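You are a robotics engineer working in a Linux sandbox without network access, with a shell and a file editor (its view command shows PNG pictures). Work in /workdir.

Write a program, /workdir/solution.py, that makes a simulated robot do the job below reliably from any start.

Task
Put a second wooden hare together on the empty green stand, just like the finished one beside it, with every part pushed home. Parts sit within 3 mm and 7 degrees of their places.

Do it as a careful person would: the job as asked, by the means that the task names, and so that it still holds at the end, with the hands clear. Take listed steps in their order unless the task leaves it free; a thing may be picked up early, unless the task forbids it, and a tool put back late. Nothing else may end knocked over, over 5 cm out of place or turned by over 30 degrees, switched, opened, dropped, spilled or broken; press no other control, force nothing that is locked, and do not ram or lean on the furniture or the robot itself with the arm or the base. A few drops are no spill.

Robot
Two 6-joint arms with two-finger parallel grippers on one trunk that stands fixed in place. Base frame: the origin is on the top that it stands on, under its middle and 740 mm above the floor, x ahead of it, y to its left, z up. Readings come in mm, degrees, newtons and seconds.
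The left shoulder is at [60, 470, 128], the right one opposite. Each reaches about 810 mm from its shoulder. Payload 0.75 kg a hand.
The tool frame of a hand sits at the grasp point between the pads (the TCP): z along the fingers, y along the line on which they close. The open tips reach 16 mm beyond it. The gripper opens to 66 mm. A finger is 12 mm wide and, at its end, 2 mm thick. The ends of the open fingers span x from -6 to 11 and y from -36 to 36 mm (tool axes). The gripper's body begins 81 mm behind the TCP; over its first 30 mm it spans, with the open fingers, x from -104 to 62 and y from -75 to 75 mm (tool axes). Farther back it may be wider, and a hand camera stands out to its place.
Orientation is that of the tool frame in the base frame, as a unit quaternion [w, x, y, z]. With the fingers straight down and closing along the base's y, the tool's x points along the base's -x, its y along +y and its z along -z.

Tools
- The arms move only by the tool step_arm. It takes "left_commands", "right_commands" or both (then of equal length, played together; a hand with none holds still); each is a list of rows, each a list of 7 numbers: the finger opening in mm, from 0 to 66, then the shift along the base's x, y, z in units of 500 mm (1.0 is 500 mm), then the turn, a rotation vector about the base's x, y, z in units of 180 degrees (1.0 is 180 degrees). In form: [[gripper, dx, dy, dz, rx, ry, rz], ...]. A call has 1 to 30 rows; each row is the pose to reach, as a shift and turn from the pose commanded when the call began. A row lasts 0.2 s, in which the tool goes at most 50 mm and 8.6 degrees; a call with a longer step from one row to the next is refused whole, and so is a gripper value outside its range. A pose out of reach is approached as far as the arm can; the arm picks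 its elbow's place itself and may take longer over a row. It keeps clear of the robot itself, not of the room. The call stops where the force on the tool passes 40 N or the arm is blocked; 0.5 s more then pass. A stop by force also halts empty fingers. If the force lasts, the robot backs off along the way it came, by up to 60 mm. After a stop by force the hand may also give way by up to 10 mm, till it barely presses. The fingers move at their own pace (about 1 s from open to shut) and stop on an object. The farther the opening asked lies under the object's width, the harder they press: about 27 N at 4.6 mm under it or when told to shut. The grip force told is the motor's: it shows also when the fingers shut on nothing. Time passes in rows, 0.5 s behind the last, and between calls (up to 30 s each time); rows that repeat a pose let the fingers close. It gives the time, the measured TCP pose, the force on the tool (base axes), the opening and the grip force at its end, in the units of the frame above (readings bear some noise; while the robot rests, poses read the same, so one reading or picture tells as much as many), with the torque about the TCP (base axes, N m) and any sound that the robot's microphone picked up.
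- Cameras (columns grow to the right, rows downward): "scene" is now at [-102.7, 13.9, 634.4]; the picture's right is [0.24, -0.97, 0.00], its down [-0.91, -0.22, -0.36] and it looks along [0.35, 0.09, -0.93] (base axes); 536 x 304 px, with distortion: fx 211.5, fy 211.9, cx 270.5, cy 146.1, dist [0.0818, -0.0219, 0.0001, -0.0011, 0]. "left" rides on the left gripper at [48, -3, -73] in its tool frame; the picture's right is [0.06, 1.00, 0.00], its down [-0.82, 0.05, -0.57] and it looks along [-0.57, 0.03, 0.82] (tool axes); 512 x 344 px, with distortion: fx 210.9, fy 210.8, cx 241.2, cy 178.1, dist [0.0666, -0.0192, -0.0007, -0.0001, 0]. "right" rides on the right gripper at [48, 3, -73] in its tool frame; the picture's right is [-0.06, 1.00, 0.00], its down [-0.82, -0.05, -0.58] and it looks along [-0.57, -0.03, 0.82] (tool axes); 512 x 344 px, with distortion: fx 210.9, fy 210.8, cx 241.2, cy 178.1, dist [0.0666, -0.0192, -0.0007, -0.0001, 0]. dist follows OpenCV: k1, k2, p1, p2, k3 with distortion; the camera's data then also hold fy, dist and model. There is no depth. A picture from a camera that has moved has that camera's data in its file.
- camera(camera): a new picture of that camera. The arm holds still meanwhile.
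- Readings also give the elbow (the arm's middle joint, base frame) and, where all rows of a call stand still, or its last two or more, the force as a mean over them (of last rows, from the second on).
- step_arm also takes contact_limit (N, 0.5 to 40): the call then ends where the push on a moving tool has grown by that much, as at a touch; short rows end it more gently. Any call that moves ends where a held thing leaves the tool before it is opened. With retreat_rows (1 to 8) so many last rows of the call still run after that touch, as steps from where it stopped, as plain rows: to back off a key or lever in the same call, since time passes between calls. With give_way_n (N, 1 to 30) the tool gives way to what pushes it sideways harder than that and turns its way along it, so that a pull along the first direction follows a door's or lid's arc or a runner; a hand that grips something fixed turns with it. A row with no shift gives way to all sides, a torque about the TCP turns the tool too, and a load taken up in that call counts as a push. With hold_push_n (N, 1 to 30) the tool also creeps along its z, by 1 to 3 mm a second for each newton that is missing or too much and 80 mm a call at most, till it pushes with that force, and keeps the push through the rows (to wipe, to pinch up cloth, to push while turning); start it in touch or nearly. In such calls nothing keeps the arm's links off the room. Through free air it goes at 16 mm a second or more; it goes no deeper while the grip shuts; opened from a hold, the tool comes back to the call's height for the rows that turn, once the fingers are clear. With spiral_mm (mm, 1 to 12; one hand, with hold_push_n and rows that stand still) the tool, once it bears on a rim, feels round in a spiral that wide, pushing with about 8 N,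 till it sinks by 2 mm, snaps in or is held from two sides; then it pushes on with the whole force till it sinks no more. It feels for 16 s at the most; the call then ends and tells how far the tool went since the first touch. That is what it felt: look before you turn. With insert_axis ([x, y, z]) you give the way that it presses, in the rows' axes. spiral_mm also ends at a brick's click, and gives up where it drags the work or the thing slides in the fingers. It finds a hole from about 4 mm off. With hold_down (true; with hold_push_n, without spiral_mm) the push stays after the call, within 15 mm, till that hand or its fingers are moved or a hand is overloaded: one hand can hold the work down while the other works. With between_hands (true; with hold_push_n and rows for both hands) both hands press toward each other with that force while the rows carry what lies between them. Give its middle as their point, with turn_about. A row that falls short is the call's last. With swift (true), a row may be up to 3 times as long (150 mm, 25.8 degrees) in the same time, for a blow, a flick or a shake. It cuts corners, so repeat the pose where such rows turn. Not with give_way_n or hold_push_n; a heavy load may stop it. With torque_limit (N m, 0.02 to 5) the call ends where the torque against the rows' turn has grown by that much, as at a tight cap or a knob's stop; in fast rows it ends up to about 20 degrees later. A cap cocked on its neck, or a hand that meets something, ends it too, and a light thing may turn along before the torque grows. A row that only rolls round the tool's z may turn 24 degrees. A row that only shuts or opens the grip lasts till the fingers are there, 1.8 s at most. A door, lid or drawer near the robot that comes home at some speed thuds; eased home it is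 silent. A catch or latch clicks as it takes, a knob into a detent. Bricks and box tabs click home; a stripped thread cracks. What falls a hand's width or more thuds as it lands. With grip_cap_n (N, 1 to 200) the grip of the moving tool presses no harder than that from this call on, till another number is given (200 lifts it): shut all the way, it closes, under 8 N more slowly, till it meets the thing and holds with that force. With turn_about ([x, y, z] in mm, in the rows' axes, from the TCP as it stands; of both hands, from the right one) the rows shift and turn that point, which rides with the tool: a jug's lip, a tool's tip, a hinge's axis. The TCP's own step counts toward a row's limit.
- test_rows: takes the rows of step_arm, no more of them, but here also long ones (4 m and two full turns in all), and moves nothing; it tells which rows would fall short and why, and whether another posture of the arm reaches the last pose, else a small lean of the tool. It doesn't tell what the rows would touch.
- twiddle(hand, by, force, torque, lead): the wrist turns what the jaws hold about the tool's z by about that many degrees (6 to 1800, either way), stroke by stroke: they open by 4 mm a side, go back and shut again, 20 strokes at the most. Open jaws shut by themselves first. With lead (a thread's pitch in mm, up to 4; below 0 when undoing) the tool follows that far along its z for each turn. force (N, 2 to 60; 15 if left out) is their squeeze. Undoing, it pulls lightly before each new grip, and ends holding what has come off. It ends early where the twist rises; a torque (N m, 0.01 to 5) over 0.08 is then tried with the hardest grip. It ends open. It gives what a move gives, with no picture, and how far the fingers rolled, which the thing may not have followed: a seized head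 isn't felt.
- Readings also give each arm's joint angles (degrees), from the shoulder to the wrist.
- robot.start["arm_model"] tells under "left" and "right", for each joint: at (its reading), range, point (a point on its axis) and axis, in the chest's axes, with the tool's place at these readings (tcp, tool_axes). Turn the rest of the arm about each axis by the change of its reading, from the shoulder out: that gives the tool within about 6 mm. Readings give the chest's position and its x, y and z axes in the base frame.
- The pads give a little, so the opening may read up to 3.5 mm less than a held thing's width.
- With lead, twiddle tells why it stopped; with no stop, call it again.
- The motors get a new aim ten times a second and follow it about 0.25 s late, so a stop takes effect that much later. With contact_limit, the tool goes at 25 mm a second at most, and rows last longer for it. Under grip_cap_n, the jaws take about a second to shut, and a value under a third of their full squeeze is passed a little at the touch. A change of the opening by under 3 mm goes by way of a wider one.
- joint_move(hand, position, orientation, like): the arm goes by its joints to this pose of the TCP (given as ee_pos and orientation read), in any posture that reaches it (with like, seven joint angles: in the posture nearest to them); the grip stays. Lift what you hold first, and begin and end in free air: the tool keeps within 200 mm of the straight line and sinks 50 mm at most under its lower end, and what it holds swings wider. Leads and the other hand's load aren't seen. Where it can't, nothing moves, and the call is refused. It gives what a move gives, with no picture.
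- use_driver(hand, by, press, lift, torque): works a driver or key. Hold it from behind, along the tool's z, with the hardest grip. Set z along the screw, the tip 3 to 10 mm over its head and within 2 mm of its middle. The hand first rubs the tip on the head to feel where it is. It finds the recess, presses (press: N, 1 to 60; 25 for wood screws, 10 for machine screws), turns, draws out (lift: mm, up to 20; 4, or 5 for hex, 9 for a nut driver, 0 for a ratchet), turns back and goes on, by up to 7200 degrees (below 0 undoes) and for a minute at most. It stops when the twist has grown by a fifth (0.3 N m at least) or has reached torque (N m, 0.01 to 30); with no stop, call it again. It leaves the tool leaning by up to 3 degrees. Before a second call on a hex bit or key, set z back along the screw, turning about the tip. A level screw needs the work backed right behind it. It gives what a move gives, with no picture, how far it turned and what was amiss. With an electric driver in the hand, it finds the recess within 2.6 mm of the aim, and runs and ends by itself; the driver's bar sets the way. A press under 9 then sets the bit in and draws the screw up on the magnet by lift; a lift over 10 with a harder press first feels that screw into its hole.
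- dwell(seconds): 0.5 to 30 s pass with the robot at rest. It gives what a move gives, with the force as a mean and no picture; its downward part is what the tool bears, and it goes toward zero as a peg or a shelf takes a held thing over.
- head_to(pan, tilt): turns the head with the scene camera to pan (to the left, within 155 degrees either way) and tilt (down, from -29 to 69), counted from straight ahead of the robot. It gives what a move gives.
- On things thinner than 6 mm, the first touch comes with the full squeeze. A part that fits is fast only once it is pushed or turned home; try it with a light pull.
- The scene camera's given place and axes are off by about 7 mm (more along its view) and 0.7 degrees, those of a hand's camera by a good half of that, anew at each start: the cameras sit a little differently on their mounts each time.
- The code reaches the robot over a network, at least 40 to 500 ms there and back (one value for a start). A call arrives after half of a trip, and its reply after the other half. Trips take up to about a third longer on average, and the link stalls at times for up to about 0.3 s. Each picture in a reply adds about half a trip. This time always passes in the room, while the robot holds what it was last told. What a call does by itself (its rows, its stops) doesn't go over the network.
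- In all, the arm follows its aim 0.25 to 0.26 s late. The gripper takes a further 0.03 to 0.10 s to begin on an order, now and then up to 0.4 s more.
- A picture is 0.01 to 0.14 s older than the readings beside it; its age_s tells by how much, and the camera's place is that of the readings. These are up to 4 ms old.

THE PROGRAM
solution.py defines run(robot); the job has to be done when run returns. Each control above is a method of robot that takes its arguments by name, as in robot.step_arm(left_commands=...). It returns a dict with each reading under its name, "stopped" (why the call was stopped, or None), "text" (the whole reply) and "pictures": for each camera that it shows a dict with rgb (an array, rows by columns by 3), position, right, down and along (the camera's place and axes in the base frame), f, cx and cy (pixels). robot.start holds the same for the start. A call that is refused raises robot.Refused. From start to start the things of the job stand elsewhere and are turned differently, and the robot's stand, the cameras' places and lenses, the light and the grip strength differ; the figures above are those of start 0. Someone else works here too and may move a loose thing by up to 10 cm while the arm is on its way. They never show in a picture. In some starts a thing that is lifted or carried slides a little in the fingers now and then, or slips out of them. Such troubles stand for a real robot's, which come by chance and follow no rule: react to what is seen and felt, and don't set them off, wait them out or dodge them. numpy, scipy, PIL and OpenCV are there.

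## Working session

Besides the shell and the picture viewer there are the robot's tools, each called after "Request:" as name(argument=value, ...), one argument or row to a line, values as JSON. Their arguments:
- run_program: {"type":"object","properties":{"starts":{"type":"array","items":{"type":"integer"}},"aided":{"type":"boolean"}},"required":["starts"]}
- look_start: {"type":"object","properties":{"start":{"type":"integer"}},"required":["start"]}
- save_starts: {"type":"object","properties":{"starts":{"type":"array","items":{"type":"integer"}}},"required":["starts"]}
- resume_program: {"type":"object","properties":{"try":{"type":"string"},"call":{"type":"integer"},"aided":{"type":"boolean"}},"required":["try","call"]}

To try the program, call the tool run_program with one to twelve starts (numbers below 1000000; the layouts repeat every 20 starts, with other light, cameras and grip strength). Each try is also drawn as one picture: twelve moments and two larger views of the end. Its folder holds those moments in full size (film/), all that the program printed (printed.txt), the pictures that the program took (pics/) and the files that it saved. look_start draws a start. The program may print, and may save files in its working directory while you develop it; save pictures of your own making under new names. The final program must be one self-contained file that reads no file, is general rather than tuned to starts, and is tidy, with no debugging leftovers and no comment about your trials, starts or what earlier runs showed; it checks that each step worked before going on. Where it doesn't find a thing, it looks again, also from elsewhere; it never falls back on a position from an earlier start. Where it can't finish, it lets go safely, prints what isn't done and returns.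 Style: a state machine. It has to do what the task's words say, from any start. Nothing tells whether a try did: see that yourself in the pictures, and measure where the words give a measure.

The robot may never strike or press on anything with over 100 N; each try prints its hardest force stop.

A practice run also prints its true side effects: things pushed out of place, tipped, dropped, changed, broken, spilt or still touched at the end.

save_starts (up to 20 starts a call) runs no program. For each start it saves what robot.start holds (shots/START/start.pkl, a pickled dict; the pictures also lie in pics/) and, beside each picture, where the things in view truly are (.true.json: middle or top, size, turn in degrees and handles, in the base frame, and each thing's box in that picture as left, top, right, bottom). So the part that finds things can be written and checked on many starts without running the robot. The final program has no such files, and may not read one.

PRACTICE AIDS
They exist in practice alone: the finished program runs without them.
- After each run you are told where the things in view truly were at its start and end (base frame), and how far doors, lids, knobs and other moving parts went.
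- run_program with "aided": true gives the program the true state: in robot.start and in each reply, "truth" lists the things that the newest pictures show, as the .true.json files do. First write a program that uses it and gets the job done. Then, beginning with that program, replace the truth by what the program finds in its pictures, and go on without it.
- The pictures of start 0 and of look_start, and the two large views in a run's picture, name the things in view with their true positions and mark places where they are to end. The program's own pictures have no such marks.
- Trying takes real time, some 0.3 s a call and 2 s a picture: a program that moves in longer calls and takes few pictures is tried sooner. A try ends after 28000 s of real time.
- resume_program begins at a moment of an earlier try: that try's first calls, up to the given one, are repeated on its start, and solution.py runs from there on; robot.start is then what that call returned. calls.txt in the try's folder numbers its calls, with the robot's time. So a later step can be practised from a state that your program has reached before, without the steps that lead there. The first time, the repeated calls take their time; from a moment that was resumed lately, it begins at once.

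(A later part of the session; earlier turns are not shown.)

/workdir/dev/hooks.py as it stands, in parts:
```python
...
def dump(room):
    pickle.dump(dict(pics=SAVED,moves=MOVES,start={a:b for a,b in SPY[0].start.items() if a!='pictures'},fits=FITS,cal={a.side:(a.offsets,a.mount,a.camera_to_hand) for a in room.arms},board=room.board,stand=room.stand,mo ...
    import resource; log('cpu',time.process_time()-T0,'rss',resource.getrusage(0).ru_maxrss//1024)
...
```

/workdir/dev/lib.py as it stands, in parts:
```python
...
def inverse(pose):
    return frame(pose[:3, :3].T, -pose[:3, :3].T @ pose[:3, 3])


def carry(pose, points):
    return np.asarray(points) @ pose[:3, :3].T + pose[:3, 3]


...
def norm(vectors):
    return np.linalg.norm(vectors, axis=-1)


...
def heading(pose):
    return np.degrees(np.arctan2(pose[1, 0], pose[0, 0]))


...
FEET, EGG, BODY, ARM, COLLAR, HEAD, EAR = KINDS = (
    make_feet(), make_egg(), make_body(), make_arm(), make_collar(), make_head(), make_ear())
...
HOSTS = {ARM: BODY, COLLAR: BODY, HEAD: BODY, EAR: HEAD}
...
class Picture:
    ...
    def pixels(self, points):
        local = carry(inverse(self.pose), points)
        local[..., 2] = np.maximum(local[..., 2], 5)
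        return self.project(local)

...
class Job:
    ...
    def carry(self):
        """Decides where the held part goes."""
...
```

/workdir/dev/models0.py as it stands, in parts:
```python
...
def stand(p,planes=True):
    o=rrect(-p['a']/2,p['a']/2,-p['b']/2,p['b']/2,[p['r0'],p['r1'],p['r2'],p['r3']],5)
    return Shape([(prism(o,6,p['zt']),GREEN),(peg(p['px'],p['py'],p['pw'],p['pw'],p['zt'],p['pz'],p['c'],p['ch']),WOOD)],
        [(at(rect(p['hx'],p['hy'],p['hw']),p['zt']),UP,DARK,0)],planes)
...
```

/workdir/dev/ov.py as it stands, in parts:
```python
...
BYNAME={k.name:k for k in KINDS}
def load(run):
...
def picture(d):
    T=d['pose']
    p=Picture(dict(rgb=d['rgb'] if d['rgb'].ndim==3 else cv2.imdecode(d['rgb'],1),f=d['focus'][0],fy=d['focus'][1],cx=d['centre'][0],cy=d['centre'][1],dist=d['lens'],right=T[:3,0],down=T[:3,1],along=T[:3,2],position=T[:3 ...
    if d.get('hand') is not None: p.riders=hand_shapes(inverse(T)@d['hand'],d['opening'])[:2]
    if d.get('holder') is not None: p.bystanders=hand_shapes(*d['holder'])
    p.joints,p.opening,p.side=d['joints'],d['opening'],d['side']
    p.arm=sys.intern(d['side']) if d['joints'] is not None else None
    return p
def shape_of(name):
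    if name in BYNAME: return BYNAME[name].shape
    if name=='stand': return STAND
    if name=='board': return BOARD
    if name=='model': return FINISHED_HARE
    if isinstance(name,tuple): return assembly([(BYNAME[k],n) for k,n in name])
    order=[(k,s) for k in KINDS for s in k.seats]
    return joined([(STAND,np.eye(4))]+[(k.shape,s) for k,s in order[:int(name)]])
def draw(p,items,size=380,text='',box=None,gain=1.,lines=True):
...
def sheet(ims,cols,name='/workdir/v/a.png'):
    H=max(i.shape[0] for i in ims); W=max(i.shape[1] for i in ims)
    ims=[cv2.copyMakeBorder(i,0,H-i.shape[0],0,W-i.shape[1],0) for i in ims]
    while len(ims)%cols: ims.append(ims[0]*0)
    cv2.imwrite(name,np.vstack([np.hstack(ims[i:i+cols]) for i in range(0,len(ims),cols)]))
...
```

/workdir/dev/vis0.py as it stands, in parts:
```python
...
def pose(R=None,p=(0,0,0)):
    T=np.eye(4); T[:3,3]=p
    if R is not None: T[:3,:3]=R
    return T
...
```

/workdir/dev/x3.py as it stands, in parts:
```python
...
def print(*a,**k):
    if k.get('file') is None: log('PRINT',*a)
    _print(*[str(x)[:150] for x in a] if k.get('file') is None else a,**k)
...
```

```bash
cd /workdir/dev; python sm.py 020 | cut -c1-330
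```

```text
--- 020_start20
 !Not done: feet not fitted, egg not
--- 020_start21
 [105] feet A 20.4(0.1) J0.24/0.70
 [169] egg A 6.6(1.0) <push 4,-1,5> <chec 0,2,5> J-0.22/0.48
 [229] body set_down let_go
 [259] body A 10.2(0.7) J0.42/0.54
 [310] arm set_down let_go
 [342] arm A 7.9(0.6) J0.40/0.73
 [385] arm set_down let_go
 [412] arm A 7.3(0.5) J0.22/0.55
 [471] collar gone
 [481] collar A 20.4(1.1)x 20.5(1.1)x 15.8(0.8) J-0.32/0.61
 [585] head A 12.5(1.2)x 6.3(1.1) J0.34/0.73
 [663] ear A 5.0(0.6) J0.15/0.78
 [724] ear A 5.0(0.2) J0.10/0.75 review review !The hare is complete.
--- 020_start23
 [99] feet A 21.6(0.5) J-0.15/0.51
 [151] egg A 9.5(0.6)x 10.2(0.9)x 10.5(1.4)x 10.0(0.7)x 9.8(0.7)x 10.1(0.1)x 10.1(1.0)x 11.2(2.8)x !the egg would not enter its seat recover A 10.8(1.6)x 10.4(2.3)x 11.1(5.0)x 10.8(2.6)x 10.8(3.0)x 10.8(2.8)x 10.8(1.2)x 10.7(1.9)x !the egg would not enter its seat recover set_down let_go
 [617] egg A 4.6(0.7) J-0.36/0.41 review !Not done: body not fitted, arm not
--- 020_start25
 [108] feet A 19.6(0.3) J0.36/0.58
 [160] egg A 5.6(0.7) J-0.29/0.48
 [220] body A 11.1(0.6) J-0.15/0.39
 [282] arm A 11.6(1.3)x 7.8(0.5) J0.39/0.70
 [369] collar A 16.1(0.6) J0.14/0.59
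 [431] head A 8.8(0.5) J0.31/0.63
 [489] ear A 5.1(0.5) J-0.11/0.69
 [538] ear A 6.0(0.1) J-0.12/0.76 review !Not done: arm not fitted
--- 020_start26
 [102] feet A 20.7(0.3) J0.61/0.60
 [163] egg A 5.9(0.8) J-0.15/0.43
 [225] body A 11.9(0.3) J0.17/0.46
 [280] arm A 7.8(0.2) J0.09/0.59
 [334] collar A 13.3(0.2) J0.17/0.56
 [386] head A 7.1(0.4) J0.11/0.62
 [433] ear A 6.2(0.1) J-0.18/0.72
 [483] ear A 7.9(0.7) J0.05/0.69 review !Not done: arm not fitted
--- 020_start28
 [118] feet A 23.9(1.0)x 23.8(0.4)x 19.1(0.6) J0.38/0.33
 [227] egg A 10.8(1.9)x !the egg could not be lined up recover set_down let_go
 [317] egg A A !the egg could not be lined up recover A 5.7(0.4) J-0.16/0.46
 [408] body A 9.9(0.4) J0.26/0.39
 [466] arm A 8.1(0.8) J0.35/0.38
 [558] collar !stopped in row 1 (right hand): the recover
 [579] collar A 19.1(0.5)x 14.9(0.6) J-0.09/0.46
 [654] head A 7.5(0.7) J0.21/0.37
 [712] ear A 5.3(0.6) J-0.25/0.54
 [765] ear A 7.0(0.8) J-0.21/0.74 review review !Not done: arm not fitted
--- 020_start30
 [107] feet A 21.3(0.2) J0.58/0.61
 [160] egg A 10.9(1.0)x 10.8(1.4)x 9.4(0.6)x 9.7(0.6)x 9.6(0.8)x 5.5(0.7) J-0.22/0.47
 [356] body set_down let_go
 [387] body A 11.6(1.1) J0.40/0.48
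 [442] arm A 11.7(1.9)x 8.9(0.9) J0.73/0.69
 [524] arm set_down let_go
 [553] arm A 8.7(0.9) J0.59/0.59
 [602] collar A 20.2(1.2)x 15.9(0.7) J-0.17/0.53
 [671] head A 8.4(0.5) J0.06/0.59
 [717] ear A 10.4(1.8)x 6.9(0.6) J0.09/0.77
 [796] ear A 7.4(0.8) J-0.28/0.60 review review !The hare is complete.
--- 020_start32
 [109] feet A 26.0(2.4)x 20.0(0.1) J0.46/0.59
 [198] egg A 9.8(1.1)x 10.2(1.6)x 5.5(0.5) <push -1,5,-5> <push -4,4,-10> <chec -6,5,-11> J0.02/0.48 review !Not done: body not fitted, arm not
--- 020_start36
 [102] feet A 20.9(0.3) J0.34/0.66
 [156] egg A 5.9(0.7) <push 1,1,5> !lost sight of the egg or its seat recover A A <appr -0,-1,4> !lost sight of the egg or its seat recover set_down let_go
 [242] egg A <appr 7,-4,1> <appr 1,-0,7> <line 2,-1,5> <line -0,2,10> <line 0,2,10> 10.2(0.8)x 10.8(2.0)x 10.1(0.6)x 10.7(1.7)x 10.1(0.4)x 10.0(0.7)x 10.1(0.7)x 10.9(2.7)x !the egg would not enter its seat recover A 2.8(0.5) J-0.06/0.52
 [497] body set_down let_go
 [526] body A 13.4(0.7) J0.16/0.49
 [588] arm set_down let_go
 [618] arm A 8.3(0.2) J0.30/0.70
 [674] arm A 9.4(0.5) J0.38/0.52
 [719] collar A 15.7(0.5) J0.10/0.59
 [781] head A 9.1(0.3) J0.21/0.70
 [842] ear A 5.2(0.5) J0.20/0.71
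 [904] ear A 6.5(0.3) J-0.04/0.74 review !The hare is complete.
--- 020_start38
 [99] feet A 19.5(0.4) J0.61/0.69
 [164] egg A set_down let_go
 [206] egg A 3.0(0.3) J-0.06/0.46
 [255] body A 12.0(0.3) J0.44/0.49
 [309] arm set_down let_go
 [339] arm A 7.6(0.3) J0.28/0.54
 [387] arm A 8.1(0.6) J0.07/0.62
 [444] collar A 19.7(1.6)x 19.4(0.6)x 20.4(3.8)x 19.5(1.7)x 20.3(2.7)x 19.7(3.8)x 20.4(3.2)x 21.6(2.3)x !the collar would not enter its sea recover A 19.3(1.1)x 20.1(3.7)x 20.1(2.4)x 20.1(2.9)x 20.0(1.5)x 20.3(4.8)x 20.3(1.5)x 20.0(1.4)x !the collar would not enter its sea recover A 19.7(2.0)x 19.7(3.0)x 19.2(3.9)x 19.8(2.2)x 20
```

```bash
cd /workdir/dev; show(){ awk -v a=$2 -v b=$3 '{match($0,/^\[[0-9]+\]/); n=substr($0,2,RLENGTH-2)+0; if(n>=a&&n<=b) print}' ../runs/$1/log.txt | sed 's/  */ /g' | cut -c1-${4:-135}; }; declare -f show > show.sh; show 020_start23 148 262 | grep -v " hare \[" | head -90
```

```text
[151] stock pic 54 lost [] missing []
[151] -> egg [327.8 -30.3 10. ] h26.5 t0.9 left w 26 open 44 cost 0.0 0.0 z [-0.28 -0.43 -0.86]
[151] == pick t=308 cpu=82 egg
[153] loose True [ 0.24 1.1 0.79 0.43 0.01 -0.34] 0.56/256 pic[55]
[155] loose True [ 0.24 -0.41 0.22 0.02 0.22 -0.37] 0.62/292 pic[56]
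[160] creep left 0.4 strain [-0.01 -0.01 -0.02] calls 5 F [-2. 2.8 1.2]
[161] grip 0.0 -> 24.0
[163] peg -29.7 0.14/26 now -4.0 true [-15.0]
[163] held [ 0.08 -0.11 -0.37 17.18 -1.72 24.6 ] 0.64/339 pic[57] w24.0 0.2s
[163] == carry t=322 cpu=83 egg
[163] -> (0, 0) False
[163] == approach t=322 cpu=83 egg
[165] watcher (array([ -76., -136., 95.]), 'own', array([28., 60., 86.])) 0.7s
[167] peg -10.0 0.58/33 now -8.9 true [-10.0]
[167] held [-0.01 -0.03 0.1 5.02 -0.36 8.49] 0.52/459 pic[58, 59] w24.0 0.3s
[167] joint base 0.38/669 [ 0.07 0.05 0.19 0.06 -0.08 -0.02] held 0.51/473 0.7s
[167] sight out 32.03 aside [-1.25 0.74 0. ] turn [ 0.34 0.3 -9.82]
[167] == line_up t=331 cpu=84 egg
[170] peg -0.0 0.59/44 now 0.4 true [-1.0]
[170] held [ 0.18 -0.05 -0.17 0.12 0.52 -0.08] 0.49/472 pic[60, 61] w24.0 0.3s
[170] joint base 0.40/680 [-0. 0.09 0.18 -0.09 -0.14 0.03] held 0.48/472 0.7s
[170] sight out 17.26 aside [0.46 0.09 0. ] turn [ 1.11 -0.2 -0.61]
[170] == enter t=333 cpu=85 egg
[172] creep left 0.1 strain [0. 0. 0.] calls 2 F [ 2.3 -2.8 -2.1]
[174] peg 0.6 0.51/45 now 1.8 true [0.0]
[174] held [-0.09 0.07 -0.02 -0.46 -0.56 -0.23] 0.47/472 pic[62, 63] w24.0 0.5s
[174] joint base 0.38/642 [-0.02 0.09 0.16 -0.06 -0.12 0.05] held 0.46/475 0.9s
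[174] sight out 12.56 aside [0.09 0.11 0. ] turn [-0.71 -0.65 0.56]
[179] creep left 3.9 strain [ 0. -0.03 -5.26] calls 5 F [0.6 0.4 5.1]
[181] peg 0.7 0.42/29 now 2.6 true [1.0]
[181] held [ 0.05 -0.02 -0.26 -0.17 -0.29 -0.5 ] 0.45/460 pic[64, 65] w24.0 0.4s
[181] joint base 0.38/631 [-0.01 0.06 0.1 -0.03 -0.07 0.03] held 0.45/457 0.7s
[181] sight out 9.53 aside [0.53 0.34 0. ] turn [-3.51 -1.75 1.52]
[183] == line_up t=344 cpu=87 egg
[186] peg -0.7 0.56/44 now 0.0 true [-1.0]
[186] held [ 0.25 -0.12 -0.22 0.72 0.79 0.6 ] 0.49/467 pic[66, 67] w24.0 0.4s
[186] joint base 0.39/696 [ 0.01 0.11 0.25 -0.11 -0.18 0.01] held 0.48/471 0.9s
[186] sight out 18.84 aside [ 1.83 -2.2 0. ] turn [ 1.25 -0.16 -2. ]
[186] == enter t=345 cpu=88 egg
[190] creep left -0.2 strain [ 0. -0. -0.04] calls 4 F [-2. 2.7 0.2]
[192] peg 1.1 0.53/44 now 2.5 true [1.0]
[192] held [ 0.07 0. -0.14 -0.56 0.08 -0.97] 0.48/472 pic[68, 69] w24.0 0.3s
[192] joint base 0.37/679 [-0. 0.09 0.19 -0.02 -0.15 0.04] held 0.48/471 0.8s
[192] sight out 12.44 aside [ 0.78 -1.04 0. ] turn [2.02 1.48 0.07]
[197] peg -0.3 0.52/44 now 0.6 true [-1.0]
[197] held [-0.05 0.04 -0.06 0.05 -0.49 0.55] 0.48/467 pic[70, 71] w24.0 0.5s
[197] joint base 0.37/648 [ 0.01 0.09 0.19 -0.01 -0.14 0.04] held 0.47/472 1.0s
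[197] sight out 11.87 aside [ 1.52 -0.45 0. ] turn [ 1.29 1.26 -1.65]
[202] peg 0.2 0.57/44 now 1.1 true [0.0]
[202] held [ 0.17 -0.08 -0.22 0.05 0.33 -0.43] 0.48/473 pic[72, 73] w24.0 0.3s
[202] joint base 0.37/660 [ 0. 0.09 0.18 -0.01 -0.14 0.06] held 0.48/471 0.8s
[202] sight out 12.27 aside [0.97 0.11 0. ] turn [ 1.64 2.19 -1.11]
[207] creep left 4.4 strain [ 0.01 -0.01 -3.43] calls 3 F [ 1.2 -0.6 5. ]
[209] peg -0.6 0.45/44 now 1.8 true [1.0]
[209] held [-0.04 0.06 -0.13 0.12 -0.03 0.76] 0.45/464 pic[74, 75] w24.0 0.4s
[209] joint base 0.37/647 [-0.03 0.11 0.18 -0.04 -0.13 0.07] held 0.44/471 0.7s
[209] sight out 10.24 aside [ 0.85 -0.07 0. ] turn [-1.07 -1.35 -0.23]
[211] == line_up t=364 cpu=91 egg
[214] peg 0.3 0.56/42 now 2.8 true [1.0]
[214] held [ 0.17 -0.1 -0.23 0.09 0.38 -0.47] 0.47/467 pic[76, 77] w24.0 0.4s
[214] joint base 0.38/697 [ 0.01 0.09 0.21 -0.09 -0.16 0.01] held 0.46/466 0.8s
[214] sight out 20.00 aside [ 3.11 -2.26 0. ] turn [ 0.26 -0.13 0.1 ]
[214] == enter t=365 cpu=92 egg
[219] creep left 0.6 strain [-0. -0.01 -1.02] calls 5 F [-0.1 0.1 1.4]
[221] peg -0.0 0.51/43 now 2.3 true [1.0]
[221] held [ 0.05 0.01 -0.13 0. -0.07 0.14] 0.48/466 pic[78, 79] w24.0 0.4s
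[221] joint base 0.37/690 [ 0.01 0.07 0.15 -0.05 -0.11 0.01] held 0.47/471 0.8s
[221] sight out 13.38 aside [ 3.95 -2.44 0. ] turn [ 0.77 0.15 -0.54]
[226] peg 1.4 0.56/43 now 2.8 true [0.0]
[226] held [ 0.08 0.01 -0.16 -0.67 0.1 -1.1 ] 0.48/469 pic[80, 81] w24.0 0.4s
[226] joint base 0.37/645 [-0. 0.08 0.16 0.02 -0.13 0.05] held 0.48/466 0.8s
[226] sight out 10.85 aside [0.33 1.1 0. ] turn [ 1.31 1.86 -0.65]
[231] peg -0.6 0.54/44 now 1.2 true [0.0]
[231] held [-0.11 0.04 -0.01 0.32 -0.66 0.82] 0.48/469 pic[82, 83] w24.0 0.4s
[231] joint base 0.38/669 [ 0.05 0.09 0.17 -0.12 -0.11 0.01] held 0.47/467 0.7s
[231] sight out 12.05 aside [ 1.33 -0.77 0. ] turn [ 0.39 1.56 -1.75]
[236] creep left 5.1 strain [ 0. -0.02 -4.91] calls 3 F [-2.3 5.5 7.1]
[238] peg 0.7 0.46/44 now 2.9 true [1.0]
[238] held [ 0.05 0.03 -0.15 -0.53 0.61 -0.38] 0.46/468 pic[84, 85] w24.0 0.4s
[238] joint base 0.38/648 [-0.02 0.08 0.15 -0.03 -0.13 0.07] held 0.46/468 0.8s
[238] sight out 10.54 aside [ 1.31 -0.43 0. ] turn [1.58 0.02 0.38]
[240] == line_up t=385 cpu=95 egg
[243] peg -0.9 0.56/44 now -2.6 true [-4.0]
[243] held [ 0.18 -0.1 -0.25 0.76 0.44 0.57] 0.49/460 pic[86, 87] w23.7 0.3s
[243] joint base 0.38/694 [ 0.04 0.08 0.21 -0.07 -0.11 -0.02] held 0.48/465 0.7s
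[243] sight out 19.63 aside [0.34 0.28 0. ] turn [ 0.7 -0.1 -4.93]
[243] == enter t=387 cpu=96 egg
[247] creep left -0.5 strain [0. 0. 0.] calls 4 F [-1. 1.7 0.4]
[249] peg 0.5 0.52/45 now -0.5 true [-2.0]
[249] held [ 0.02 0.03 -0.12 -0.36 -0.18 -0.42] 0.46/463 pic[88, 89] w23.7 0.4s
```

```bash
cd /workdir/dev; export OMP_NUM_THREADS=1; cat > zm.py <<'E'
"""python zm.py COLS RUN half pic... : zoom on the joint of the held part"""
from ov import *
D=load(sys.argv[2]); h=float(sys.argv[3]); ims=[]
for a in sys.argv[4:]:
    bare=a.endswith('b'); i=int(a.rstrip('b')); p=picture(D['pics'][i]); F={}
    for f in D['fits']:
        if f['pics'] and i in f['pics'] and f['pose'] is not None and f['tag'] in('held','base','loose'): F[f['tag']]=f
    f=F.get('held') or F['loose']; k=BYNAME[f['name']]; P=carry(f['pose'],k.joint); c=p.pixels(P); r=h*p.focus[0]/norm(P-p.pose[:3,3])
    ims.append(draw(p,[(shape_of(f['name']),f['pose']) for f in F.values()],330,f'{i} {p.side}',(c[0]-r,c[1]-r,c[0]+r,c[1]+r),gain=1.2,lines=not bare))
sheet(ims,int(sys.argv[1]))
E
python zm.py 4 020_start23 20 62 62b 63 63b 64 64b 65 65b 74 74b 75 75b
```

```text
(no output)
```

View /workdir/v/a.png

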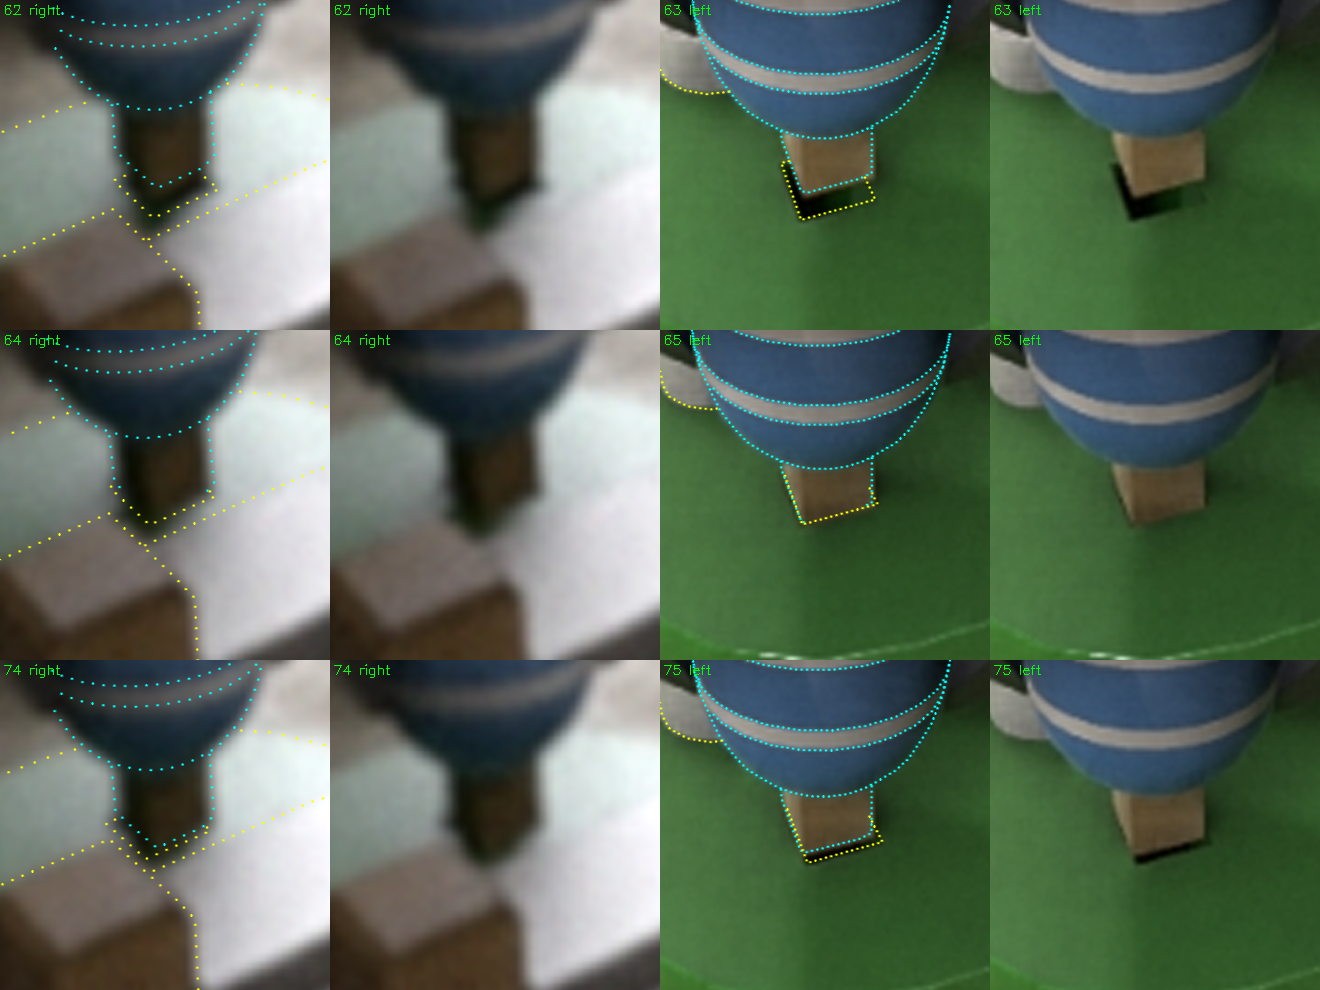

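```bash
cd /workdir/dev; export OMP_NUM_THREADS=1; cat > bias.py <<'E'
from ov import *
from collections import defaultdict
R=defaultdict(list)
for f in sorted(glob.glob('/workdir/runs/0[12]*/dump.pkl')):
    run=f.split('/')[3]
    if run<'019' : continue
    D=pickle.load(open(f,'rb')); F=D.get('fits',[]); force={c:r for c,k,r in D['moves']}
    for a,b in zip(F,F[1:]):
        if a['tag']=='base' and b['tag']=='held':
            k=BYNAME[b['name']]; stand=a['pose']@(inverse(HOSTS[k].seats[0]) if k in HOSTS else np.eye(4))
            best=min(((stand@s) for s in k.seats),key=lambda T:norm(T[:3,3]-b['pose'][:3,3]))
            rel=inverse(best)@b['pose']; m=carry(rel,k.joint)-k.joint; out=-m@k.way
            side=D['pics'][b['pics'][-1]]['side']; mv=[r for c,r in force.items() if c<=b['call']][-1]; Fz=-np.array(mv[side+'_force'])@(best[:3,:3]@k.way)
            yaw=(heading(rel)+45)%90-45
            R[k.name].append((run,b['call'],out,m-(m@k.way)*k.way,yaw,Fz,rel[:2,2]*57.3))
for n,rows in R.items():
    k=BYNAME[n]; inn=np.array([r[3] for r in rows if r[2]<k.travel-2.5 and norm(r[3])<2]); home=[r[2] for r in rows if r[2]<2]
    print(n,len(inn),'entered mean',inn.mean(0),'sd',inn.std(0),'home',np.median(home).round(2))
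for n in sys.argv[1:]:
  k=BYNAME[n]
  for r in R[n]:
    if r[2]<k.travel+.8 and r[2]>1.5: print(r[0][2:],r[1],f'{r[2]:.1f}',r[3][:2] if k is not ARM else r[3][::2],f'yaw {r[4]:.1f} F {r[5]:.0f} tilt',r[6].round(1))
E
python bias.py egg
```

```text
feet 30 entered mean [0.12 0.06 0.  ] sd [0.19 0.19 0.  ] home 0.73
egg 26 entered mean [0.27 0.17 0.  ] sd [0.52 0.41 0.  ] home -0.2
body 24 entered mean [0.02 0.18 0.  ] sd [0.49 0.31 0.  ] home 0.66
arm 36 entered mean [0.01 0.   0.14] sd [0.45 0.   0.49] home 0.34
collar 18 entered mean [0.29 0.12 0.  ] sd [0.3  0.59 0.  ] home -0.1
head 18 entered mean [-0.13  0.07  0.  ] sd [0.21 0.45 0.  ] home -0.08
ear 38 entered mean [-0.09 -0.15  0.  ] sd [0.32 0.48 0.  ] home -0.04
9_start29 195 4.8 [-0.33 -0.73] yaw -0.9 F 1 tilt [-0.3  0.7]
9_start34 220 4.7 [-0.04  0.28] yaw 0.4 F -1 tilt [-0.7  2.8]
9_start35 417 10.6 [ 1.02 -0.23] yaw -10.1 F 6 tilt [ 0.1 -0.8]
9_start35 453 6.8 [1.8  0.17] yaw -0.5 F 4 tilt [-1.  -0.6]
9_start39 193 10.5 [ 1.9 -2.2] yaw -6.7 F 7 tilt [0.9 0.1]
9_start39 212 9.5 [0.06 0.11] yaw -2.1 F 7 tilt [ 0.4 -0.7]
9_start39 229 9.8 [ 1.18 -0.09] yaw -4.4 F 9 tilt [-0.6  0.4]
9_start39 245 9.4 [0.43 0.51] yaw 1.2 F 7 tilt [-0.6  1.6]
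9_start39 264 4.9 [0.34 0.66] yaw -0.0 F 1 tilt [ 0.1 -0.4]
0_start21 209 6.6 [0.66 0.7 ] yaw -8.6 F 1 tilt [ 0.1 -0.2]
0_start21 215 2.7 [0.62 0.09] yaw -4.4 F 8 tilt [-0.9  2.4]
0_start23 181 9.5 [0.53 0.34] yaw 1.6 F 5 tilt [-1.8  3.5]
0_start23 209 10.2 [ 0.85 -0.07] yaw -0.2 F 5 tilt [-1.4  1.1]
0_start23 238 10.5 [ 1.31 -0.43] yaw 0.4 F 7 tilt [ 0.  -1.6]
0_start23 254 10.2 [0.73 0.87] yaw -4.7 F 1 tilt [0.  0.4]
0_start23 265 10.0 [0.55 0.45] yaw -4.7 F 8 tilt [0.1 0.7]
0_start23 294 9.8 [0.48 0.53] yaw 4.3 F 7 tilt [-0.9 -0.4]
0_start23 323 10.0 [ 0.04 -0.05] yaw 1.1 F 9 tilt [-1.2  1. ]
0_start23 355 10.1 [0.61 0.75] yaw -6.9 F 6 tilt [-2.  -0.6]
0_start23 423 10.5 [-0.13 -1.88] yaw -0.2 F -2 tilt [-0.1  1. ]
0_start23 436 10.4 [ 0.5  -2.26] yaw 1.5 F 4 tilt [-0.2  2.6]
0_start23 497 10.8 [ 0.31 -2.57] yaw -4.3 F 9 tilt [1.5 0.1]
0_start23 523 10.8 [ 1.13 -2.82] yaw 5.9 F 4 tilt [-0.8  2.5]
0_start23 550 10.8 [ 0.57 -2.72] yaw -0.7 F 7 tilt [ 0.4 -0.8]
0_start23 595 10.7 [ 0.96 -1.65] yaw 9.2 F 4 tilt [-2.1  2.3]
0_start23 664 4.6 [-0.24  0.7 ] yaw 0.3 F 0 tilt [0.8 2. ]
0_start25 203 5.6 [0.51 0.46] yaw 0.2 F -0 tilt [0.1 1.3]
0_start26 193 10.5 [-0.17  1.08] yaw 0.7 F 1 tilt [-0.5  0. ]
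0_start26 198 10.3 [-0.09 -0.78] yaw 0.8 F 1 tilt [-0.4  0.8]
0_start26 204 8.8 [1.54 0.55] yaw -2.9 F 5 tilt [-0.2  0.1]
0_start26 207 5.9 [0.81 0.02] yaw -0.4 F 2 tilt [-0.7 -0.2]
0_start28 268 10.8 [7.95 1.83] yaw 15.9 F 10 tilt [ 0.2 -0.2]
0_start28 274 10.8 [-1.84 -0.46] yaw -11.7 F 8 tilt [-5.9  6.8]
0_start28 388 5.7 [-0.3  -0.19] yaw 5.0 F 2 tilt [1.  0.3]
0_start30 229 10.8 [-0.18 -1.4 ] yaw -1.8 F 7 tilt [-0.  -0.9]
0_start30 255 9.4 [0.54 0.24] yaw 0.9 F 5 tilt [-0.5  2.9]
0_start30 281 9.7 [0.48 0.3 ] yaw -4.7 F 6 tilt [ 0.4 -1.6]
0_start30 297 10.6 [-0.45  1.38] yaw 1.8 F -1 tilt [-0.4  1.6]
0_start30 309 9.6 [0.75 0.27] yaw 3.1 F 4 tilt [-1.8  2.5]
0_start30 338 5.5 [0.62 0.27] yaw -0.8 F -0 tilt [ 1.5 -0.8]
0_start32 233 10.4 [1.65 0.06] yaw 0.3 F 2 tilt [0.7 0.7]
0_start32 238 9.8 [ 1.05 -0.42] yaw -0.2 F 7 tilt [1. 1.]
0_start32 254 10.2 [ 1.48 -0.67] yaw 0.6 F 6 tilt [-0.7  0.1]
0_start32 268 9.9 [1.19 0.19] yaw -0.4 F 2 tilt [0.3 0.7]
0_start32 273 9.8 [ 0.94 -0.32] yaw 0.3 F 3 tilt [0.6 0.8]
0_start32 279 5.5 [0.45 0.11] yaw 22.4 F 1 tilt [0.1 0.5]
0_start36 187 10.7 [-0.83 -0.99] yaw -1.1 F 2 tilt [ 2.  -2.1]
0_start36 199 5.9 [0.28 0.67] yaw -18.2 F 0 tilt [ 0.  -3.8]
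0_start36 289 10.2 [0.2  0.75] yaw 2.4 F 4 tilt [1.8 0.4]
0_start36 337 10.1 [-0.01  0.55] yaw 3.1 F 4 tilt [0.9 0.3]
0_start36 365 10.7 [1.13 1.33] yaw -5.0 F 3 tilt [-2.8 -0.9]
0_start36 384 10.1 [-0.3   0.25] yaw 5.3 F 4 tilt [1.6 0.1]
0_start36 401 10.0 [0.2  0.62] yaw 0.9 F 4 tilt [-1.3 -0.3]
0_start36 421 10.7 [1.34 0.16] yaw -7.2 F -1 tilt [-1.9 -0.3]
0_start36 428 10.1 [-0.07  0.7 ] yaw -8.9 F 5 tilt [-1.8 -0.7]
0_start36 468 10.5 [ 0.51 -0.28] yaw 0.3 F 0 tilt [-1.  0.]
0_start36 473 10.0 [0.18 0.44] yaw -1.7 F 2 tilt [-1.1 -0.1]
0_start36 481 2.8 [-0.47  0.03] yaw 0.1 F 0 tilt [-1.5 -0.1]
0_start38 235 10.2 [ 1.   -0.55] yaw -0.4 F 5 tilt [-0.7  0.7]
0_start38 241 3.0 [-0.23  0.25] yaw 0.0 F 2 tilt [-0.1 -0.9]
```

```bash
cd /workdir/dev; export OMP_NUM_THREADS=1; . ./show.sh; show 020_start38 440 560 | grep -E "sight|creep|==|joint|->" | head -70; python - <<'E'
import pickle
D=pickle.load(open('/workdir/runs/020_start38/dump.pkl','rb'))
for i,d in enumerate(D['pics']):
    if 470<d['call']<520: print(i,d['call'],d['side'],[(t['name'][-6:],t['centre'],t['yaw'],t['tilt']) for t in d['truth'] if t['name'] in('bow collar','hare body','hare stand')])
E
```

```text
[440] == choose t=823 cpu=126 
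[444] -> collar [ 350. -144. 7.6] h148.8 t18.7 right w 30 open 48 cost 2.8 0.0 z [-0.55 0.06 -0.83]
[444] == pick t=836 cpu=128 collar
[452] creep left 0.4 strain [-0.05 0.01 -0.08] calls 4 F [ 5.2 4. -1. ]
[453] grip 0.0 -> 28.8
[455] == carry t=853 cpu=129 collar
[455] -> (0, 0) False
[455] == approach t=853 cpu=129 collar
[461] joint base 0.45/181 [-0.26 -0.06 -0.03 -0.07 -0.05 -0.12] held 0.56/250 0.4s
[461] sight out 38.54 aside [-6.77 1.81 0. ] turn [-0.07 -0.6 -0. ]
[461] == line_up t=869 cpu=130 collar
[464] joint base 0.38/173 [-0.44 0.19 -0.08 -0.08 -0.1 0.27] held 0.55/250 0.4s
[464] sight out 31.74 aside [ 1.05 -0.74 0. ] turn [-0.04 -0.8 -0.15]
[464] == enter t=872 cpu=130 collar
[468] creep left -0.3 strain [-0. -0. -0.26] calls 4 F [2. 9.1 0.8]
[470] joint base 0.38/167 [-0.73 -0. 0.17 -0.1 -0.15 0.23] held 0.58/269 0.6s
[470] sight out 22.74 aside [-0.25 2.15 0. ] turn [ 0.87 0.64 -0.22]
[475] joint base 0.39/173 [-0.75 0.18 -0.19 -0.08 -0.07 0.19] held 0.58/270 0.4s
[475] sight out 22.40 aside [-0.13 0.41 0. ] turn [ 0.22 -0.2 0.4 ]
[479] creep left 3.4 strain [-0.1 -0. -4.68] calls 4 F [1.7 5.3 4.2]
[481] joint base 0.39/168 [-0.57 0.02 0.12 -0.07 -0.13 -0.17] held 0.58/270 0.4s
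[481] sight out 19.66 aside [0.49 1.5 0. ] turn [ 1.33 -0.01 0.63]
[483] == line_up t=893 cpu=132 collar
[486] joint base 0.36/174 [-1. 0.45 -0.13 -0.12 -0.18 0.14] held 0.59/261 0.4s
[486] sight out 28.45 aside [2.47 0.61 0. ] turn [ 0.12 -0.73 -0.37]
[486] == enter t=895 cpu=132 collar
[489] creep left -0.2 strain [-0. -0. -0.14] calls 3 F [-1.9 -7.6 -1.5]
[491] joint base 0.38/181 [-0.69 0.3 -0.21 -0.09 -0.04 0.16] held 0.58/269 0.4s
[491] sight out 23.02 aside [-1.26 0.69 0. ] turn [-0.67 0.37 0.16]
[496] joint base 0.38/176 [-0.67 0.09 -0.12 -0.05 -0.05 -0.02] held 0.59/271 0.4s
[496] sight out 21.29 aside [-1.45 2.3 0. ] turn [-0.86 -0.14 -0.09]
[501] joint base 0.39/173 [-0.7 0.42 -0.28 -0.1 -0.09 0.3 ] held 0.59/270 0.3s
[501] sight out 21.72 aside [-0.89 2.29 0. ] turn [-1.06 -0.09 -0.47]
[507] creep left 3.5 strain [-0.14 0.01 -7.28] calls 4 F [-1.7 -8.5 -0.4]
[509] joint base 0.41/167 [-0.76 0.68 -0.05 -0.14 -0.11 0.54] held 0.58/273 0.4s
[509] sight out 19.36 aside [-0.09 0.56 0. ] turn [-1.65 -0.8 -0.9 ]
[511] == line_up t=922 cpu=134 collar
[514] joint base 0.39/180 [-0.73 0.34 -0.32 -0.16 -0.2 0.08] held 0.58/269 0.4s
[514] sight out 27.73 aside [0.95 0.57 0. ] turn [0.22 0.29 0.86]
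[514] == enter t=924 cpu=134 collar
[520] creep left -2.7 strain [-0.04 -0. -2.05] calls 6 F [1.7 8.2 1.8]
[522] joint base 0.38/168 [-0.64 0.02 0.03 -0.06 -0.08 -0.15] held 0.58/270 0.4s
[522] sight out 20.32 aside [1.37 1.61 0. ] turn [ 0.55 -0.01 0.08]
[527] joint base 0.38/171 [-0.68 0.03 0.12 -0.1 -0.15 -0.12] held 0.57/271 0.4s
[527] sight out 20.20 aside [1.24 0.64 0. ] turn [ 0.88 -0.03 0.04]
[532] joint base 0.38/171 [-0.7 -0.01 0.02 -0.07 -0.08 -0.44] held 0.56/270 0.4s
[532] sight out 23.38 aside [0.73 1.82 0. ] turn [1.1 0.57 0.7 ]
[539] creep left 4.2 strain [-0.14 -0. -6.51] calls 5 F [2.6 7.2 5.6]
[541] joint base 0.38/172 [-0.52 -0.06 -0.11 -0.06 -0.05 -0.44] held 0.57/272 0.4s
[541] sight out 20.42 aside [2.01 3.27 0. ] turn [2.34 0.6 0.8 ]
[543] == line_up t=956 cpu=136 collar
[546] joint base 0.38/184 [-0.76 0.18 -0.18 -0.16 -0.17 0.03] held 0.57/255 0.3s
[546] sight out 29.40 aside [-1.46 1.06 0. ] turn [ 0.18 0. -0.37]
[546] == enter t=958 cpu=136 collar
[549] creep left 0.4 strain [0. 0. 0.] calls 3 F [-1.6 -4.3 -0.5]
[551] joint base 0.38/174 [-0.76 0.45 -0.18 -0.12 -0.16 -0.07] held 0.57/268 0.3s
[551] sight out 23.31 aside [-0.78 1.77 0. ] turn [-0.68 0.22 -0.09]
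[556] joint base 0.40/175 [-0.78 0.2 0.06 -0.07 -0.12 -0.37] held 0.59/271 0.3s
[556] sight out 23.10 aside [-1.48 2.38 0. ] turn [-0.71 -0.12 0.03]
160 474 left [('e body', [226.0, 70.0, 73.0], 91.0, 0), ('collar', [234.0, 71.0, 121.0], 91.0, 1), (' stand', [240.0, 70.0, 27.0], 90.0, 0)]
161 475 right [('e body', [226.0, 70.0, 73.0], 91.0, 0), ('collar', [234.0, 71.0, 121.0], 91.0, 1), (' stand', [240.0, 70.0, 27.0], 90.0, 0)]
162 480 left [('e body', [226.0, 70.0, 73.0], 91.0, 1), ('collar', [234.0, 72.0, 119.0], 90.0, 2), (' stand', [240.0, 70.0, 27.0], 90.0, 0)]
163 481 right [('e body', [226.0, 70.0, 73.0], 91.0, 1), ('collar', [234.0, 72.0, 119.0], 90.0, 2), (' stand', [240.0, 70.0, 27.0], 90.0, 0)]
164 485 left [('e body', [226.0, 70.0, 73.0], 91.0, 0), ('collar', [236.0, 71.0, 127.0], 90.0, 1), (' stand', [240.0, 70.0, 27.0], 90.0, 0)]
165 486 right [('e body', [226.0, 70.0, 73.0], 91.0, 0), ('collar', [236.0, 71.0, 127.0], 90.0, 1), (' stand', [240.0, 70.0, 27.0], 90.0, 0)]
166 490 left [('e body', [226.0, 70.0, 73.0], 91.0, 0), ('collar', [233.0, 71.0, 122.0], 90.0, 2), (' stand', [240.0, 70.0, 27.0], 90.0, 0)]
167 491 right [('e body', [226.0, 70.0, 73.0], 91.0, 0), ('collar', [233.0, 71.0, 122.0], 90.0, 2), (' stand', [240.0, 70.0, 27.0], 90.0, 0)]
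168 495 left [('e body', [226.0, 70.0, 73.0], 91.0, 0), ('collar', [232.0, 72.0, 120.0], 90.0, 1), (' stand', [240.0, 70.0, 27.0], 90.0, 0)]
169 496 right [('e body', [226.0, 70.0, 73.0], 91.0, 0), ('collar', [232.0, 72.0, 120.0], 90.0, 1), (' stand', [240.0, 70.0, 27.0], 90.0, 0)]
170 500 left [('e body', [226.0, 70.0, 73.0], 91.0, 0), ('collar', [233.0, 73.0, 121.0], 90.0, 1), (' stand', [240.0, 70.0, 27.0], 90.0, 0)]
171 501 right [('e body', [226.0, 70.0, 73.0], 91.0, 0), ('collar', [233.0, 73.0, 121.0], 90.0, 1), (' stand', [240.0, 70.0, 27.0], 90.0, 0)]
172 508 left [('e body', [226.0, 70.0, 73.0], 91.0, 0), ('collar', [234.0, 72.0, 118.0], 90.0, 2), (' stand', [240.0, 70.0, 27.0], 90.0, 0)]
173 509 right [('e body', [226.0, 70.0, 73.0], 91.0, 0), ('collar', [234.0, 72.0, 118.0], 90.0, 2), (' stand', [240.0, 70.0, 27.0], 90.0, 0)]
174 513 left [('e body', [226.0, 70.0, 73.0], 90.0, 0), ('collar', [235.0, 71.0, 127.0], 91.0, 1), (' stand', [240.0, 70.0, 27.0], 90.0, 0)]
175 514 right [('e body', [226.0, 70.0, 73.0], 90.0, 0), ('collar', [235.0, 71.0, 127.0], 91.0, 1), (' stand', [240.0, 70.0, 27.0], 90.0, 0)]
```

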